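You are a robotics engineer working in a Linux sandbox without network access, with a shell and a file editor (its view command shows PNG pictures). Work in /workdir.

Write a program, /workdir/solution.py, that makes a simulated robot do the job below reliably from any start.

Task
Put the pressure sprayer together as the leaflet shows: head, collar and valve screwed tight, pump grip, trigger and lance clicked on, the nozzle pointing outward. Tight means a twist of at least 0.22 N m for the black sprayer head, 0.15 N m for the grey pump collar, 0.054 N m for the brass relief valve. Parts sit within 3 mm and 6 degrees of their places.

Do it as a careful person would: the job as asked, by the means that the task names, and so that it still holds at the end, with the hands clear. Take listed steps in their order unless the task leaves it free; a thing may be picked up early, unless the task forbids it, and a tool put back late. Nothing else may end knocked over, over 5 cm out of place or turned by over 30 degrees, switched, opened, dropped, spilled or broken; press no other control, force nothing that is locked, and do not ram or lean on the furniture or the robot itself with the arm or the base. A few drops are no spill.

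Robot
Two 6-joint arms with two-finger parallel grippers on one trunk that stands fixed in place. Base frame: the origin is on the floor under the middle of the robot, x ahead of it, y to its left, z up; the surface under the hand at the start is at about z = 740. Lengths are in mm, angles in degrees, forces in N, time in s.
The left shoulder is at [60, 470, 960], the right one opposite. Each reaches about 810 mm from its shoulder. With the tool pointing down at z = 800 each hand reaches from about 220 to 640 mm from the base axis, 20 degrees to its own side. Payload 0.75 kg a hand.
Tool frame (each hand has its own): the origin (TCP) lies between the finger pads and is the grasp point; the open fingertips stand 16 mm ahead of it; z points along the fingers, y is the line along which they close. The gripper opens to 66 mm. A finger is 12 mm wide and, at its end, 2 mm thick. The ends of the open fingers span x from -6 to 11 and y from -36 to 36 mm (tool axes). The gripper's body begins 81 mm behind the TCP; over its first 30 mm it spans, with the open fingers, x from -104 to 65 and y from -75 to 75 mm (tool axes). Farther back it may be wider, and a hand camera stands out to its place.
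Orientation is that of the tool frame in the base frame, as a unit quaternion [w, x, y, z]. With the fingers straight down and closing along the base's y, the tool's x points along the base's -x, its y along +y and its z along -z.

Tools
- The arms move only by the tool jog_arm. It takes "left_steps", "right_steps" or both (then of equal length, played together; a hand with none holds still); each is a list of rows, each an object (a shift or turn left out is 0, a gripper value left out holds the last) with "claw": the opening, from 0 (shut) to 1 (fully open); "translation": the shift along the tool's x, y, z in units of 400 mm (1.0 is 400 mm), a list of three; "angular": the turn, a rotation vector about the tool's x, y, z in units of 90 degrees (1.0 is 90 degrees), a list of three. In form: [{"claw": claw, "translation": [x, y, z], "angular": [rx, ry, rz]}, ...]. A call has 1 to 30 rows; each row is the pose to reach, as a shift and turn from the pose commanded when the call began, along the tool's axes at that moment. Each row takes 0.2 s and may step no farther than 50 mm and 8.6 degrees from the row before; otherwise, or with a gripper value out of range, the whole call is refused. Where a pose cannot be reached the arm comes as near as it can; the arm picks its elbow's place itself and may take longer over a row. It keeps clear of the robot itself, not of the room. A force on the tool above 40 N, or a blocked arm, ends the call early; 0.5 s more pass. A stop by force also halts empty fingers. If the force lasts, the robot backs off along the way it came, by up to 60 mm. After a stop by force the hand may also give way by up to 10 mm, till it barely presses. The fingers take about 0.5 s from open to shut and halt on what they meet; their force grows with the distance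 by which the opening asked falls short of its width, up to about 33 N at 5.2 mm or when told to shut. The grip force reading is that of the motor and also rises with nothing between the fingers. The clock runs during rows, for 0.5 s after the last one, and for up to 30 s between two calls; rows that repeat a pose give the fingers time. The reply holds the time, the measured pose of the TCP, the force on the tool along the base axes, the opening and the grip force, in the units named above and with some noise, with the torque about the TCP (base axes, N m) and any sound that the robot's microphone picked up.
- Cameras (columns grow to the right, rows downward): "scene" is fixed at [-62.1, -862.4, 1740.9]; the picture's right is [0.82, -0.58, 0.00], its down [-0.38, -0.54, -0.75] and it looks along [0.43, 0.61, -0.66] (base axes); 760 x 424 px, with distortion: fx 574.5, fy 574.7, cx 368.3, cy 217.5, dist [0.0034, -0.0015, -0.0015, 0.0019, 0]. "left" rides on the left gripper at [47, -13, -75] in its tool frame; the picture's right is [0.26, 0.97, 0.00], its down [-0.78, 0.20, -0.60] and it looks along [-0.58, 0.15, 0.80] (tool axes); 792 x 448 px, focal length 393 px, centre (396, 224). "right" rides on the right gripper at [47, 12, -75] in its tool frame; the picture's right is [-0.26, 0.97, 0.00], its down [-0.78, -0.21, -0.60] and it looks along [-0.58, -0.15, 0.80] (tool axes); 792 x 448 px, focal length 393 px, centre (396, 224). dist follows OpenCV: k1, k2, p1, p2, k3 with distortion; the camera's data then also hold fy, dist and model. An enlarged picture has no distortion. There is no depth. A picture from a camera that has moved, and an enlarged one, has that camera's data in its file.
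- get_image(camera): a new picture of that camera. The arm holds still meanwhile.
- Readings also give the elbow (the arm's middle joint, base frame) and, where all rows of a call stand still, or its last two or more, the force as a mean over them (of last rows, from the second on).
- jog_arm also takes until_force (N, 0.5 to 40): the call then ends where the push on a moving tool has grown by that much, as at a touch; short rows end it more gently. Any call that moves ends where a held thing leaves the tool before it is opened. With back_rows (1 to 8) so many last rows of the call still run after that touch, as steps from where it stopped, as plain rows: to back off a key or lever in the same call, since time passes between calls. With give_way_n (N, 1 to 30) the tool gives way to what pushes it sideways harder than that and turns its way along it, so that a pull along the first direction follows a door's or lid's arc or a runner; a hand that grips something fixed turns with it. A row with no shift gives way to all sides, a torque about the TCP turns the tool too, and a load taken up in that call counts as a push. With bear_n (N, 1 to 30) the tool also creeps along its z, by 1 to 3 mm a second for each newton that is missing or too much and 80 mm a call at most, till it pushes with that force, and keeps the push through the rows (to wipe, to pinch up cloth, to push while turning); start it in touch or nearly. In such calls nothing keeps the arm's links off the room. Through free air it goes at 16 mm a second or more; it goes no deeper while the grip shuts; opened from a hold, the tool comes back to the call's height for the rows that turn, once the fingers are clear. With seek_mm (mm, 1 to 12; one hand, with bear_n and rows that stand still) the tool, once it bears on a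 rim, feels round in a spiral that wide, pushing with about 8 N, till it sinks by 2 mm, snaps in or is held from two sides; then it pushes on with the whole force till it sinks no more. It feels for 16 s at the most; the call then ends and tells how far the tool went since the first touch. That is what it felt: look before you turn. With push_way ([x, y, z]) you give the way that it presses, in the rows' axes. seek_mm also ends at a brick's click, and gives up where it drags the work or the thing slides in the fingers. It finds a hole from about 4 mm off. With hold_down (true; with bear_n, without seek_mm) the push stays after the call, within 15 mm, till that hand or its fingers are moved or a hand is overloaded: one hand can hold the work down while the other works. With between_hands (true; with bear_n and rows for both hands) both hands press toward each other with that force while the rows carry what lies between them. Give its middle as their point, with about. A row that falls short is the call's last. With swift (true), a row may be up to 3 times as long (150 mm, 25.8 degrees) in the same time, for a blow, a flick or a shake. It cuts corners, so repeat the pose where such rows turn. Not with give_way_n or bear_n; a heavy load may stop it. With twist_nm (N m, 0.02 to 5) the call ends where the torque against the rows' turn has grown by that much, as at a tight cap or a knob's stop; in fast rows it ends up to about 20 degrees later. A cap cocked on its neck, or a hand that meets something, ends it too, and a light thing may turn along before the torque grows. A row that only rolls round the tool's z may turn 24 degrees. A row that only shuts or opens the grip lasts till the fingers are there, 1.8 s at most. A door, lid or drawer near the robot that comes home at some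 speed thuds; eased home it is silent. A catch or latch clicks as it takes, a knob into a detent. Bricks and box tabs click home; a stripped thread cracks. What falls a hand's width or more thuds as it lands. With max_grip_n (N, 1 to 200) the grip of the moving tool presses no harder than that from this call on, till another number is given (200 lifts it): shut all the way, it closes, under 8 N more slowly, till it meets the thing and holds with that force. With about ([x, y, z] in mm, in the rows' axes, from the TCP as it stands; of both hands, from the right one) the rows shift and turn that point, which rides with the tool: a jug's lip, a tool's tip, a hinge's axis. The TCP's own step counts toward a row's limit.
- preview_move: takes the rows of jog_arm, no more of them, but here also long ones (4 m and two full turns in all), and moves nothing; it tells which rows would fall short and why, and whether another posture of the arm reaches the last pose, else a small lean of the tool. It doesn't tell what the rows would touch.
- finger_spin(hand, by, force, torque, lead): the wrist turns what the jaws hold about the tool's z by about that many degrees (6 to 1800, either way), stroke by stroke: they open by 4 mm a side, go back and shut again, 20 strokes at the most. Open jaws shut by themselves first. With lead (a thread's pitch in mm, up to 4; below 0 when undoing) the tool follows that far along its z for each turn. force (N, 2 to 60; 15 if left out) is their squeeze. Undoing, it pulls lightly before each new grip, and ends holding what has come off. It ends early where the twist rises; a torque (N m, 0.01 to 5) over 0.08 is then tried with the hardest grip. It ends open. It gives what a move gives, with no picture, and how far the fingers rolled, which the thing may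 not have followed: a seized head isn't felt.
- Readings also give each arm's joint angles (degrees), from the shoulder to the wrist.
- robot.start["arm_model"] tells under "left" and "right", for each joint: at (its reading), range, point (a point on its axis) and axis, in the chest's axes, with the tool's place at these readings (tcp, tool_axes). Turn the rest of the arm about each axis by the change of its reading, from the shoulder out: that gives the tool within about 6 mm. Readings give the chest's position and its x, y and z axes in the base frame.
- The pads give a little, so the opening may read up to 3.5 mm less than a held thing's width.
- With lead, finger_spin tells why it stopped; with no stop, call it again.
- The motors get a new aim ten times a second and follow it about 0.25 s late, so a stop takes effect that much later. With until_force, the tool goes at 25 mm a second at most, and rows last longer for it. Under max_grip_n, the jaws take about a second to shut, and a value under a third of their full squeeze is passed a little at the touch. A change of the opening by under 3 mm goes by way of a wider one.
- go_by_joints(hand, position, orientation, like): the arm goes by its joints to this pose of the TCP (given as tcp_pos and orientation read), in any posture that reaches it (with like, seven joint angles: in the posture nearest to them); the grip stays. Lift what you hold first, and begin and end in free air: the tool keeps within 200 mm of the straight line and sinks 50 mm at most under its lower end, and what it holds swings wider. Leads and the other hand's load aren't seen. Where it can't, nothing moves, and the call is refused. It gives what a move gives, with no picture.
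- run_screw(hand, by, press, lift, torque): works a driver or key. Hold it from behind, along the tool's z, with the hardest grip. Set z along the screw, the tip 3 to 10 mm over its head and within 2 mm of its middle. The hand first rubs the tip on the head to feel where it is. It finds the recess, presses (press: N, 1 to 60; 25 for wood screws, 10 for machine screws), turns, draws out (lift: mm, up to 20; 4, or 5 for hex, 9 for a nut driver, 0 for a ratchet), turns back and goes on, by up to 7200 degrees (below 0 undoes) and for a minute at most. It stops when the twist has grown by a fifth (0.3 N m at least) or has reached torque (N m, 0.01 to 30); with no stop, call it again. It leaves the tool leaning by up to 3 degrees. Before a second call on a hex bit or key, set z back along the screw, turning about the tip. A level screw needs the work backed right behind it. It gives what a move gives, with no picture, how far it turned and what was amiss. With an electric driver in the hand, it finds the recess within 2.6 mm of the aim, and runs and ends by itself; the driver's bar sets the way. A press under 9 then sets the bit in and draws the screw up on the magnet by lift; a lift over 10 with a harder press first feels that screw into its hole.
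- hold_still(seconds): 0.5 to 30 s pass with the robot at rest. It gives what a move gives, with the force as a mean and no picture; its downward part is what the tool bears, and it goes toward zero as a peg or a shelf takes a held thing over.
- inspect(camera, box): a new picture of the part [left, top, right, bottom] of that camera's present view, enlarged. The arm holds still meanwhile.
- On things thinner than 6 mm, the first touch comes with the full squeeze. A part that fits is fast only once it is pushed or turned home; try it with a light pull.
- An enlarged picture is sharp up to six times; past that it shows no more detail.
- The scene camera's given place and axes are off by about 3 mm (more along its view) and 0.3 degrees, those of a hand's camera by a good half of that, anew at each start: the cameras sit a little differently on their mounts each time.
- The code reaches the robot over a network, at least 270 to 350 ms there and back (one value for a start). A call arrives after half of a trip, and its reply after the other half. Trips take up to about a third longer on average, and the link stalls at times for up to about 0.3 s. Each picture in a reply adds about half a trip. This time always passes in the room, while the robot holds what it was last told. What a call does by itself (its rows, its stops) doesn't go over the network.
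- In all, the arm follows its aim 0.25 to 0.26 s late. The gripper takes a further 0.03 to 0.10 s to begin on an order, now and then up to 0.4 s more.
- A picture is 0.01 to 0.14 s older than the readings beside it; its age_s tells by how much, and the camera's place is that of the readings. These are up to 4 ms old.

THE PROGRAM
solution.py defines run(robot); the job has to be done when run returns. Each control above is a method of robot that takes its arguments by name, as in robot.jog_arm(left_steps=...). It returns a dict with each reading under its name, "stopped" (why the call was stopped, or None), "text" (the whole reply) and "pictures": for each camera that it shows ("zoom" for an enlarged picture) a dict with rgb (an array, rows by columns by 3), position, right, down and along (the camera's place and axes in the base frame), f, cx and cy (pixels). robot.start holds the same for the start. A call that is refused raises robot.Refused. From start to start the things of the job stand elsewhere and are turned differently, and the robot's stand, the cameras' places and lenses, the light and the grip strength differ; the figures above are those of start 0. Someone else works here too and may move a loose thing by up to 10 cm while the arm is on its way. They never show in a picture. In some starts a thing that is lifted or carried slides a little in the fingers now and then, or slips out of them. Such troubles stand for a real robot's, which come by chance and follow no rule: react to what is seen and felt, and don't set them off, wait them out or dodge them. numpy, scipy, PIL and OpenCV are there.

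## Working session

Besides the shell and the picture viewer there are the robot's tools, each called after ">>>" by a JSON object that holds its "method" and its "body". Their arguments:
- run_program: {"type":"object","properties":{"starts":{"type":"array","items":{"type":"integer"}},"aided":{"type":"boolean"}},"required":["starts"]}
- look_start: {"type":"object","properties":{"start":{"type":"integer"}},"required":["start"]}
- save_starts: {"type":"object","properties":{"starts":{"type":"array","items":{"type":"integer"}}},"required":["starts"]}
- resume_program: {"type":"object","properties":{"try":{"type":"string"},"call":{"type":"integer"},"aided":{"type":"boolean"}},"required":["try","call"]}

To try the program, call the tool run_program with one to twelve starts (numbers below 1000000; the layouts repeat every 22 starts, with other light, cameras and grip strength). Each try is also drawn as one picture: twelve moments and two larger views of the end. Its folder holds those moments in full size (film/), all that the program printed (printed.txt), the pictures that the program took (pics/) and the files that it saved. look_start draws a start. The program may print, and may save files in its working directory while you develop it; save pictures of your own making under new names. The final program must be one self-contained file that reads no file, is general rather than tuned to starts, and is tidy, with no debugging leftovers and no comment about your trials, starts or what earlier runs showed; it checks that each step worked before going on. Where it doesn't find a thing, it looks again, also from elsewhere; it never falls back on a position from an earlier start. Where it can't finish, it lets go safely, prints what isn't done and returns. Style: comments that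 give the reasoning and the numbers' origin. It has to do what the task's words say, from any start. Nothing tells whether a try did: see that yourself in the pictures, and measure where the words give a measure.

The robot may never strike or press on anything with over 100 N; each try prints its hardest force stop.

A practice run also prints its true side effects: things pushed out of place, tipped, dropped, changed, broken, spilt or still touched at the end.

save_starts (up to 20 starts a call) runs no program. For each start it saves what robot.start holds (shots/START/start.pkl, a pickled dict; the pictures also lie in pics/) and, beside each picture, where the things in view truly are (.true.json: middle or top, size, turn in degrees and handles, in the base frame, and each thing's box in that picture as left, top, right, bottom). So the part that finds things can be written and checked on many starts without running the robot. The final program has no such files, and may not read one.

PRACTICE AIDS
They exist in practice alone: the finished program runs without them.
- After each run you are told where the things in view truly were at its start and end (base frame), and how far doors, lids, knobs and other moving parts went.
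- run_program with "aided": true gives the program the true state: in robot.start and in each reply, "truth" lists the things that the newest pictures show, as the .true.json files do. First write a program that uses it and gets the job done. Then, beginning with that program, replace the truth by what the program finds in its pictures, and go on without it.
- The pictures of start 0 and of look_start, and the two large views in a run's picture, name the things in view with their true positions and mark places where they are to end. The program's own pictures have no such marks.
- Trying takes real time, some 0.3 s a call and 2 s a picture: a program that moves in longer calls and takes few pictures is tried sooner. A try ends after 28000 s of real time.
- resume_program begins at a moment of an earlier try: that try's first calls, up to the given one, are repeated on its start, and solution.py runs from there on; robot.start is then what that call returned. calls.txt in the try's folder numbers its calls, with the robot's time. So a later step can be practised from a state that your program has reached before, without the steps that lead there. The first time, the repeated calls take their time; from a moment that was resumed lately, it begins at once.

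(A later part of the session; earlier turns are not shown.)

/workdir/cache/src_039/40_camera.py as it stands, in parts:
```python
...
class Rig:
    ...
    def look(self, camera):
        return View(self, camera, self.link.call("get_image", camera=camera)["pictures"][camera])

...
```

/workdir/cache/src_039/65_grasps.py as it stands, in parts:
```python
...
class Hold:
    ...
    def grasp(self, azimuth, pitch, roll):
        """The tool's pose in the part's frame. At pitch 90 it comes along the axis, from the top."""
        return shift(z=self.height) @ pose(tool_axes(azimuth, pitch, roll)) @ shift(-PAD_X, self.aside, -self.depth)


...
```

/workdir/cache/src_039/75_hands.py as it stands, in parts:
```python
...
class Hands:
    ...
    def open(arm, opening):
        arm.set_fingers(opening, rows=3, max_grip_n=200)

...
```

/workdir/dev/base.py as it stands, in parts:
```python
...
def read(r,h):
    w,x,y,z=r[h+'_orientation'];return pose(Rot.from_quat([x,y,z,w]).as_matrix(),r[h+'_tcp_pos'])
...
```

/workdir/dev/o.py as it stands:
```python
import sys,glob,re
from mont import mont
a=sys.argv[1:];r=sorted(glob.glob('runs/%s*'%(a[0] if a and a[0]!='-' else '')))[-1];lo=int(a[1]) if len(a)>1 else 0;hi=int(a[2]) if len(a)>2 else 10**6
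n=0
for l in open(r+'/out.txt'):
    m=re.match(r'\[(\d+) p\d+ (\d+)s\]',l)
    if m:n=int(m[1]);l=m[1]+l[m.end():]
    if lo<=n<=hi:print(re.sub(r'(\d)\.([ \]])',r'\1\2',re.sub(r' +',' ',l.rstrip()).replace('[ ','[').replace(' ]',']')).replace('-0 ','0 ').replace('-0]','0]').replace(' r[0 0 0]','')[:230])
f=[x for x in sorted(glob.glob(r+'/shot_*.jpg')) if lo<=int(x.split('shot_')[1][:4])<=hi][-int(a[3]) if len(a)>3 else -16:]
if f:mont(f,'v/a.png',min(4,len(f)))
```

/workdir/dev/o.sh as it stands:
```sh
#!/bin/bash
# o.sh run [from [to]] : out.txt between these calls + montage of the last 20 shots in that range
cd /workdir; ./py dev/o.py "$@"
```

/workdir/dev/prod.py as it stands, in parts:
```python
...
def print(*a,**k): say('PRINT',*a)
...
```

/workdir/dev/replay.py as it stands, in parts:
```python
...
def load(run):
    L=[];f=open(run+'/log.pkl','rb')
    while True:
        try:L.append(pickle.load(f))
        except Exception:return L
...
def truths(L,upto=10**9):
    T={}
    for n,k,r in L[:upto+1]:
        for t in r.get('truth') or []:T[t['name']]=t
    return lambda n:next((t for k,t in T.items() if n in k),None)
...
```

View /workdir/v/a.png

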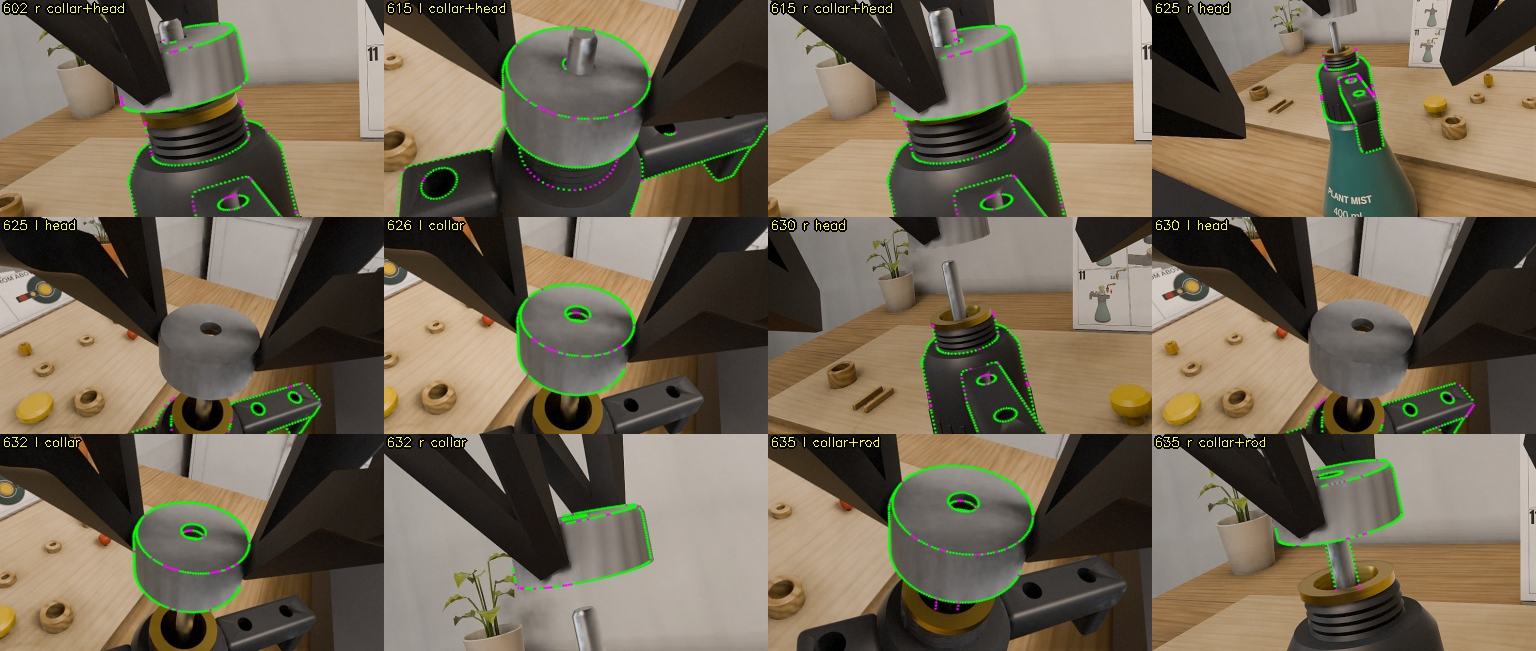

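```bash
cd /workdir; dev/o.sh 039_start97 795 835 8 | grep -v "fit() \|settle" | cut -c1-170; ./py dev/forces.py 039_start97 794 805;./py dev/forces.py 039_start97 824 832; dev/o.sh 039_start105 905 955 8 | grep -v "fit() \|settle" | cut -c1-170; ./py dev/forces.py 039_start105 908 922;  dev/o.sh 039_start100 950 982 12 | grep -v "fit() \|settle" | cut -c1-170
```

```text
797 .measure(R 182 head) -> rel[0.3 -0.7 -4.2] tilt1.4
797 click(R)
798 .lower(R 2) -> off[1.1 -0.2 4] tilt0.2 yaw-45
800 < jog_arm heard: snap
802 < jog_arm heard: pop
802 .release(R relax=False)
806 .search(trigger) -> True trigger q0.78 d[0.8 -0.1 -1.9] r[-0.3 0 0] lr
806 look_at(trigger [L,R]) -> True off[0.3 -0.4 -0.1] tilt0.5 yaw-45 true [242.0, -100.0, 924.0] y159 t0
806 PRINT trigger: the trigger is not home
806 recover(trigger regrasp=False)
813 .is_on_sprayer(trigger)
814 ..watch(L 260 ignore=[trigger]) -> az-83 el23 d257
815 ..watch(R 260 ignore=[trigger]) -> az8 el22 d257
817 ..locate([L,R]) -> [300.1 -67.7 739.2] y27 true [304.0, -68.0, 815.0] y79 t0 true [288.0, -76.0, 907.0] y27 t0
819 ...search(trigger) -> True trigger q0.79 d[0.5 0.1 0.1] r[-0.5 -0.5 0] lr
819 ..look_at(trigger [L,R]) -> True off[0.5 -0.4 0.1] tilt0.8 yaw-45 true [242.0, -100.0, 924.0] y159 t0
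819 .is_on_sprayer -> True
819 plans plan(r c1.5 h16 pitch75 roll0 yaw0) plan(r c1.5 h16 pitch80 roll0 yaw0) cpu30
819 grasp(trigger)
826 grasp -> plan(r c1.5 h16 pitch75 roll0 yaw0) w19.5 q[69 7 106 -12 57 51]
826 click(R)
826 .lower(R 2) -> off[0.2 -0.2 0] tilt0.6 yaw-45
827 < jog_arm heard: snap
830 .release(R relax=False)
834 .search(trigger) -> True trigger q0.80 d[1 -0.9 -2.6] r[-0.7 0 0] lr
834 look_at(trigger [L,R]) -> True off[0.3 -0.1 0.2] tilt0.8 yaw-46 true [242.0, -101.0, 924.0] y160 t0
834 DONE trigger 143s 65 calls cpu53
834 CHECKPOINT lance call 834
834 face(lance) -> y28 cpu20
834 plans plan(r c1.6 h27 pitch90 roll0 yaw0) plan(r c1.6 h27 pitch90 roll0 yaw0) cpu6
834 grasp(lance)
794 r n2 lead 0.2 1.0 -0.2 0.0 0.4 -0.1 F 0 1 3 p 233.6 -103.3 943.9 w19.5 
795 r n2 lead 0.2 0.9 -0.3 -0.2 0.3 -0.2 F 0 -2 1 p 233.4 -104.2 940.2 w19.5 
798 r n3 lead 0.0 -0.3 0.0 -0.3 -0.1 0.0 F 0 6 -1 p 234.0 -103.9 939.3 w19.5 
799 r n4 lead -0.4 0.8 0.2 0.3 0.3 -0.1 F -2 1 5 p 234.0 -104.8 936.0 w19.5 
800 r n4 lead -0.7 1.3 0.5 0.8 0.0 -0.2 F -2 -0 10 p 234.1 -104.8 935.6 w19.5 snap
801 r n3 lead -1.0 1.8 0.6 1.3 -0.1 -0.3 F -3 -2 13 p 234.2 -104.8 935.5 w19.5 
802 r n4 lead -0.2 0.3 0.2 0.2 -0.2 0.0 F -1 3 4 p 234.2 -104.7 935.7 w19.5 pop
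803 r n3 lead -0.2 0.3 0.1 0.1 0.1 0.1 F -2 3 0 p 233.8 -104.4 935.3 w28.5 
804 r n6 lead 0.1 -0.0 -0.7 -0.2 0.1 -0.4 F 1 0 -4 p 205.6 -115.4 955.8 w28.5 
824 r n4 lead -0.2 0.6 0.4 -0.3 -0.4 0.1 F 0 1 3 p 239.5 -100.3 940.6 w38.6 
825 r n2 lead -0.2 0.6 0.3 -0.1 -0.1 0.1 F 0 1 2 p 239.9 -100.3 940.3 w25.4 
826 r n3 lead -0.2 0.5 0.4 -0.1 -0.3 0.1 F -0 0 2 p 240.1 -100.3 940.0 w19.5 
827 r n3 lead -0.7 0.9 0.6 -0.1 0.1 -0.0 F -2 2 9 p 240.0 -100.0 940.0 w19.5 snap
828 r n4 lead -1.0 1.4 1.0 -0.0 0.2 0.1 F -4 2 13 p 240.1 -100.1 939.9 w19.5 
829 r n3 lead -1.3 1.9 1.1 0.0 0.4 0.0 F -3 4 18 p 240.2 -100.2 939.9 w19.5 
830 r n4 lead -0.2 0.3 0.2 -0.1 -0.0 -0.0 F 1 3 3 p 240.2 -100.2 940.0 w19.5 
831 r n3 lead -0.2 0.3 0.3 -0.2 -0.2 0.0 F -1 -2 -0 p 240.1 -100.4 940.1 w28.5 
832 r n6 lead 0.3 -0.2 -0.8 0.0 0.3 -0.3 F 1 1 -4 p 232.7 -109.1 970.3 w28.5 
912 .measure(R 182 head) -> rel[0 -0.5 -4.3] tilt2.0
912 click(R)
913 .lower(R 2) -> off[1.3 -0.1 1.6] tilt0.3 yaw-30
920 .release(R relax=False)
924 .search(trigger) -> True trigger q0.78 d[2.2 -2.7 0.1] r[0.1 0.6 0] lr
924 look_at(trigger [L,R]) -> True off[0.7 0.4 0.1] tilt0.7 yaw-32 true [294.0, -4.0, 924.0] y31 t0
924 PRINT trigger: the trigger is not home
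924 recover(trigger regrasp=False)
931 .is_on_sprayer(trigger)
932 ..watch(L 260 ignore=[trigger]) -> az-53 el22 d265
933 ..watch(R 260 ignore=[trigger]) -> az53 el23 d258
935 ..locate([L,R]) -> [314.9 59.9 739.7] y71 true [317.0, 62.0, 815.0] y-21 t0 true [311.0, 45.0, 907.0] y71 t0
937 ...search(trigger) -> True trigger q0.74 d[0.5 1 -1.4] r[-0.1 0 0] lr
937 ..look_at(trigger [L,R]) -> True off[0.8 0.2 0.1] tilt0.1 yaw-32 true [294.0, -4.0, 924.0] y31 t0
937 .is_on_sprayer -> True
937 plans plan(r c1.4 h16 pitch75 roll0 yaw0) plan(r c1.4 h16 pitch75 roll0 yaw0) cpu32
937 grasp(trigger)
945 grasp -> plan(r c1.4 h16 pitch75 roll0 yaw0) w19.7 q[61 24 80 7 62 -15]
945 click(R)
945 .lower(R 2) -> off[0.1 0.2 0.8] tilt0.1 yaw-32
946 < jog_arm heard: snap
949 .release(R relax=False)
953 .search(trigger) -> True trigger q0.77 d[-0.3 0.7 -2.9] r[-0.5 0.3 0] lr
953 look_at(trigger [L,R]) -> True off[0.3 0.2 0.2] tilt0.7 yaw-32 true [293.0, -4.0, 924.0] y35 t0
953 DONE trigger 148s 75 calls cpu47
953 CHECKPOINT lance call 953
953 .turn_sprayer(160)
908 r n2 lead -0.1 0.5 -0.1 0.0 -0.2 0.0 F -2 -3 1 p 291.6 -6.8 949.2 w19.6 
909 r n2 lead -0.1 0.7 -0.1 0.1 0.1 -0.0 F -1 -2 2 p 292.0 -6.1 948.5 w19.6 
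910 r n2 lead -0.1 0.5 -0.0 0.0 0.0 0.0 F -2 -3 2 p 292.4 -6.0 944.9 w19.6 
913 r n5 lead 0.2 -1.1 0.8 0.1 -0.7 -0.3 F 5 10 0 p 292.8 -5.0 941.8 w19.6 
914 r n6 lead 0.1 1.1 0.4 0.3 -0.2 0.1 F -3 -6 6 p 292.3 -6.3 940.2 w19.6 
915 r n4 lead 0.3 1.6 0.8 0.2 -0.0 0.2 F -0 -4 11 p 292.5 -5.4 940.2 w19.6 
916 r n3 lead 0.4 2.0 1.2 0.2 -0.2 0.1 F -0 -3 17 p 292.5 -5.2 940.1 w19.6 
917 r n3 lead 0.5 2.5 1.3 0.4 0.1 -0.0 F 1 1 22 p 292.6 -5.1 940.0 w19.6 
918 r n3 lead 0.6 3.0 1.6 0.5 -0.0 0.0 F -1 -6 24 p 292.6 -5.2 939.9 w19.6 
919 r n3 lead 0.6 3.4 1.8 0.6 -0.1 0.0 F -1 -6 27 p 292.5 -5.1 939.9 w19.6 
920 r n7 lead 0.1 0.3 0.4 -0.1 -0.2 0.1 F 3 5 7 p 292.5 -4.9 940.3 w19.6 
921 r n3 lead 0.0 0.5 0.1 -0.0 0.1 0.1 F 3 3 6 p 292.2 -4.8 940.4 w28.6 
922 r n6 lead 0.3 -0.8 -0.9 0.1 0.2 -0.1 F -0 0 -4 p 286.2 -15.1 962.6 w28.6 
958 .measure(R 182 head) -> rel[-2.3 0 -5.3] tilt2.2
958 click(R)
959 .lower(R 2) -> off[2.5 0 2.4] tilt0.1 yaw0
960 < jog_arm heard: snap
963 .release(R relax=False)
968 .search(lance) -> True lance q0.49 d[0.1 -1.8 -0.1] r[1.7 -1.3 -0.6] lr
968 look_at(lance [L,R]) -> True off[1.9 2.3 -1.1] tilt2.4 yaw1 true [250.0, -9.0, 945.0] y125 t0
968 PRINT lance: the lance is not home
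968 recover(lance regrasp=False)
975 .is_on_sprayer(lance)
976 ..watch(L 260 ignore=[lance]) -> az7 el11 d257
977 ..watch(R 260 ignore=[lance]) -> az67 el33 d260
979 ..locate([L,R]) -> [293.1 -60.9 739.6] y126 true [288.0, -63.0, 815.0] y-150 t0 true [299.0, -78.0, 907.0] y126 t0
981 ...search(lance) -> True lance q0.55 d[0.3 -0.8 -2.2] r[0.3 -0.7 -1.4] lr
981 ..look_at(lance [L,R]) -> True off[0.9 0.1 -1] tilt0.8 yaw-1 true [250.0, -9.0, 945.0] y125 t0
981 .is_on_sprayer -> True cpu3
981 DONE lance 156s 76 calls cpu37
981 PRINT The sprayer is put together.
981 finish()
```

View /workdir/v/a.png

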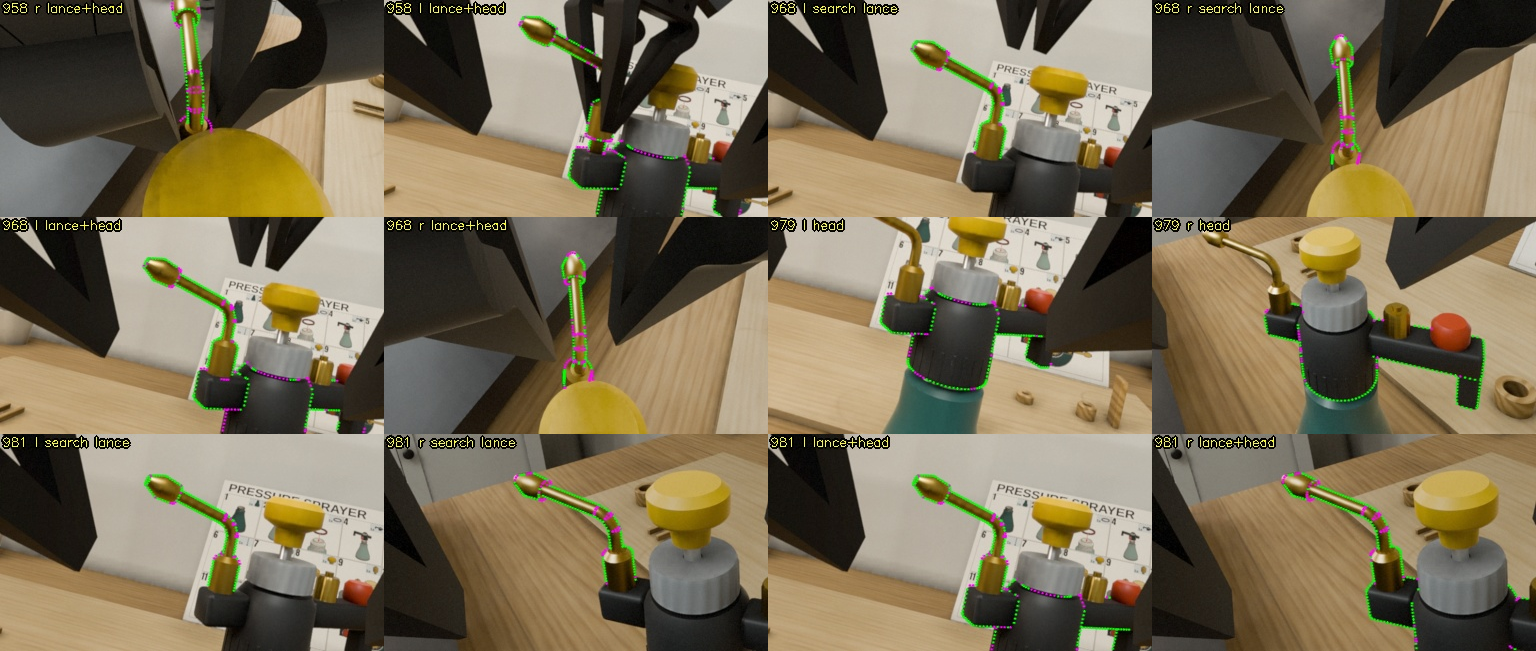

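```bash
cd /workdir; grep -h "heard" runs/039*/out.txt | sed 's/.*heard/heard/' | sort | uniq -c; cat > dev/tight.py <<'E'
"""relative true yaw of each screwed part over its strokes"""
from replay import *
import re
for run in sorted(glob.glob('runs/%s*'%sys.argv[1])):
    L=load(run);txt=open(run+'/out.txt').read().splitlines();part=None;out={}
    for l in txt:
        m=re.match(r'\[(\d+) \S+ \S+\] \.*(.*)',l)
        if not m:continue
        c,s=int(m[1]),m[2]
        if s.startswith('CHECKPOINT'):part=s.split()[1]
        if part in('head','collar','valve'):
            o=out.setdefault(part,[])
            if s.startswith('turn_sprayer'):o.append('TS')
            if s.startswith('grasp('):o.clear()
            if s.startswith('strokes'):a=re.findall(r'[\d.]+',s.split(')')[0]);o.append('s%d'%(float(a[0])*(int(a[1]) if len(a)>1 else 1)))
            if s.startswith('tighten'):o.append('T'+s.split()[2])
            if s.startswith('look('):
                T=truths(L,c);o.append((T(part)['yaw']-T('flask' if part=='head' else 'head')['yaw'],T('flask')['yaw']))
    for p in sys.argv[2:] or out:
        prev=None;s=[]
        for x in out.get(p,[]):
            if isinstance(x,tuple):
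                if prev:s.append('[%d%s]'%((prev[0]-x[0]+15)%360-15,'' if abs((prev[1]-x[1]+15)%360-15)<4 else ' f%d'%((prev[1]-x[1]+15)%360-15)))
                prev=x
            else:s.append(x)
        T=truths(L);end=T(p)['yaw']-T('flask' if p=='head' else 'head')['yaw']
        if prev:print(run[-8:],p,' '.join(s[-12:]),'| later %d'%((prev[0]-end+180)%360-180))
E
./py dev/tight.py 039 valve; ./py dev/tight.py 039 collar;./py dev/tight.py 039 head
```

```text
      1 heard: pop
     34 heard: snap
start100 valve s160 [151] s80 [80] T-0.01 [34] s80 [61] T0.11 [0] T0.12 [0] | later 0
start101 valve s160 [152] s80 [82] T0.04 [31] s80 [47] T0.13 [1 f5] T0.13 [-1 f5] | later 1
start102 valve s160 [150] s160 [149] s160 [145] s160 [153] T0.11 [19] T0.11 [9] | later 0
start103 valve s160 [159] s160 [148] s160 [155] s120 [112] T0.06 [35] T0.14 [12] | later 0
start105 valve s160 [151] s120 [106] T0.01 [32] s80 [46] T0.11 [0 f-11] T0.18 [0 f5] | later 0
start107 valve s160 [143] s160 [148 f-4] s160 [146] s40 [38] T0.11 [9] T0.07 [-1] | later 0
_start90 valve s160 [148] s120 [106] T0.04 [37] s80 [27 f11] T0.16 [0 f7] T0.10 [0 f4] | later 0
_start94 valve s120 [115] T0.06 [27] T0.04 [28] s80 [41] T0.11 [0] T0.08 [0] | later 1
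_start96 valve s160 [153] s40 [42] T0.02 [30] s80 [72] T0.08 [31] T0.13 [7] | later 0
_start97 valve s160 [151] s120 [118] T0.01 [30] s80 [41 f8] T0.08 [0 f4] T0.08 [0 f6] | later 0
_start99 valve s160 [158] s160 [152] s160 [153] s120 [119] T0.06 [24] T0.09 [13 f7] | later -1
start100 collar s330 [327] s330 [328] s330 [253 f70] T0.42 [2 f28] | later 1
start101 collar s330 [330] s330 [330] s293 [252 f42] T0.32 [0 f13] | later 1
start102 collar s330 [329] s330 [329] s261 [250] T0.47 [4 f29] | later -1
start103 collar s330 [327] s330 [331] s292 [253 f36] T0.48 [2 f27] | later 0
start105 collar s330 [328] s330 [326] s291 [255 f35] T0.51 [2 f29] | later 1
start107 collar s330 [331] s330 [329] s277 [249 f24] T0.44 [2 f24] | later 2
_start90 collar s330 [329] s330 [328] s254 [252] T0.51 [3 f30] | later 0
_start94 collar s330 [329] s330 [327] s253 [253] T0.28 [16 f4] | later -1
_start96 collar s330 [331] s330 [328] s278 [252 f27] T0.48 [1 f25] | later 0
_start97 collar s330 [326] s330 [328] s276 [255 f16] T0.47 [3 f23] | later -1
_start99 collar s330 [330] s330 [329] s265 [252 f11] T0.45 [2 f30] | later -1
start100 head s242 [240] s330 [328] s212 [214] s151 [125 f23] T0.51 [2 f31] | later 0
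start101 head s330 [329] s211 [211] s111 [111] T0.04 [35] s120 [13 f106] T0.48 [1 f32] | later 0
start102 head s300 [298] s330 [329] s211 [204 f8] s136 [77 f54] T0.50 [2 f31] | later 0
start103 head s330 [331] s214 [214] s330 [327] T0.07 [34] s120 [3 f110] T0.54 [2 f30] | later 0
start105 head s330 [328] s210 [208] s104 [103] T0.09 [34] s120 [9 f110] T0.54 [1 f31] | later 1
start107 head s212 [213] s330 [329] s212 [213] s136 [134] T0.44 [19 f13] | later 4
start109 head s330 [327] s214 [212] s106 [103] T0.01 [34] s120 [37 f82] T0.50 [1 f32] | later 0
_start90 head s330 [328] s212 [213] s43 [43] T0.06 [35] s120 [46 f73] T0.53 [1 f32] | later 1
_start94 head s257 [257] s330 [328] s212 [211] s153 [111 f36] T0.53 [3 f31] | later -1
_start96 head s255 [255] s330 [327] s213 [213] s97 [97] T0.39 [18 f14] | later -2
_start97 head s271 [272] s330 [331] s186 [187] T0.06 [34] s120 [84 f35] T0.50 [2 f29] | later 0
_start99 head s225 [226] s330 [327] s212 [212] s168 [143 f20] T0.48 [1 f30] | later 0
```

```bash
cd /workdir; dev/o.sh 039_start102 640 675 12 | grep -v "settle" | cut -c1-170;  dev/o.sh 039_start94 196 232 1 | grep -v "settle" | cut -c1-170; dev/o.sh 039_start102 650 664 12 >/dev/null
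```

```text
641 ..fit() -> [head] head q0.58 d[-3 -2.1 -0.6] r[0 0 1.9] rl
641 .locate([R,L]) -> [278.7 -77 739.4] y48 true [282.0, -73.0, 815.0] y75 t0 true [270.0, -87.0, 907.0] y49 t0
643 .fit() -> [valve,head] valve q0.61 d[2.6 0.5 0] r[0.2 0.2 0] head q0.73 d[1.4 0.5 0.4] r[0 0 0.3] rl
643 look() -> 2.14 true [255.0, -104.0, 928.0] y-2 t0
648 strokes(40 4) -> M-0.02
650 ..fit() -> [head] head q0.64 d[0.1 -0.8 -0.2] r[0 0 0.8] rl
650 .locate([R,L]) -> [279.6 -75.8 739.8] y49 true [282.0, -74.0, 815.0] y76 t0 true [270.0, -87.0, 907.0] y50 t0
652 .fit() -> [valve,head] valve q0.58 d[1.5 0.1 0] r[0.2 0.2 0] head q0.71 d[0.3 0.6 -0.1] r[0 0 -0.9] rl
652 look() -> 1.64 true [256.0, -104.0, 927.0] y-153 t0
658 strokes(40 4) -> M0.06
660 ..fit() -> [head] head q0.61 d[-1.4 -2.2 -0.6] r[0 0 2.5] rl
660 .locate([R,L]) -> [279.7 -77.4 739.4] y51 true [283.0, -74.0, 815.0] y78 t0 true [271.0, -88.0, 907.0] y51 t0
662 .fit() -> [head] valve q0.41 d[1.3 1 0] r[-0.1 0 0] head q0.73 d[1.4 0.5 0.6] r[0 0 0.2] rl
662 !! look() Trouble the valve is no longer seen on its thread
662 PRINT valve: the valve is no longer seen on its thread
662 recover(valve regrasp=False)
670 .is_on_sprayer(valve)
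671 ..watch(L 260 ignore=[valve]) -> az-38 el22 d260
672 ..watch(R 260 ignore=[valve]) -> az53 el23 d259
674 ...fit() -> [head] head q0.63 d[-0.8 0.6 -0.2] r[0 0 -0.3] lr
674 ..locate([L,R]) -> [279.1 -76.3 739.8] y51 true [283.0, -74.0, 815.0] y78 t0 true [271.0, -88.0, 907.0] y51 t0
197 .fit() -> [head] head q0.70 d[0.3 -0.1 -0.1] r[-0.6 -0.1 -0.1] l
201 grasp -> plan(l c0.4 h34 pitch70 roll0 yaw165) w52.4 q[-41 27 109 -11 35 94]
202 hold_over(L)
203 .fit() -> [head] head q0.72 d[-1.3 -1 0] r[0 0.1 -0.8] l
205 < jog_arm stopped in row 9 (left hand): the held thing left the tool; the commanded pose is now the measured one stopped in row 9 (left hand): the held thing left the
205 .!! travel(L) Trouble the left arm was stopped in row 9 (left hand): the held thing left the tool; the commanded pose is now the measured one
205 PRINT head: the left arm was stopped in row 9 (left hand): the held thing left the tool; the commanded pose is now the measured one
205 recover(head regrasp=False)
213 .is_on_sprayer(head)
214 ..watch(L 260 ignore=[head]) -> az-83 el23 d260
215 ..watch(R 260 ignore=[head]) -> az23 el24 d262
217 ...fit() -> [flask] flask q0.62 d[-0.1 0.1 -0.3] lr
217 ..locate([L,R]) -> [286.9 -72.8 739.7] y0 true [286.0, -75.0, 815.0] y71 t0
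219 ...search(head) -> False head q0.13 d[-1.8 0.2 0.3] r[0.1 -2 -1.7] lr
219 ...search(head) -> False head q0.16 d[-1.1 -0.3 -0.5] r[-0.2 0 -0.4] lr cpu6
219 ..look_at(head [L,R]) -> False off[96.2 204.3 3] tilt16.0 yaw108 true [245.0, 140.0, 763.0] y123 t93 cpu8
219 .is_on_sprayer -> False cpu9
219 .confirm(head)
220 ..watch(L 317.73 45 [head]) -> az-65 el44 d315
222 ..watch(L 317.73 45 [head]) -> az-125 el45 d318
223 ..fit() -> head q0.09 d[2.7 -1.1 -1.6] r[0.6 -4.8 1.4] ll
223 .confirm -> False
223 .seek(head)
224 ..watch(L 300 55) -> az-152 el57 d305
226 ..watch(L 300 55) -> az-79 el56 d300
228 ..find(head) -> 0.64 cpu8
228 ..confirm(head)
229 ...watch(L 317.73 45 [head]) -> az-96 el45 d320
231 ...watch(L 317.73 45 [head]) -> az-170 el45 d319
232 ...fit() -> [head] head q0.73 d[0.3 0.3 0.7] r[0.1 0 -0.3] ll
232 ..confirm -> True
232 .seek -> [245.9 142.7 764.3] t94 true [245.0, 140.0, 763.0] y123 t93 cpu10
232 plans plan(l c2.8 h58 pitch50 roll180 yaw-45) plan(l c2.8 h58 pitch45 roll180 yaw90) cpu1
232 grasp(head)
```

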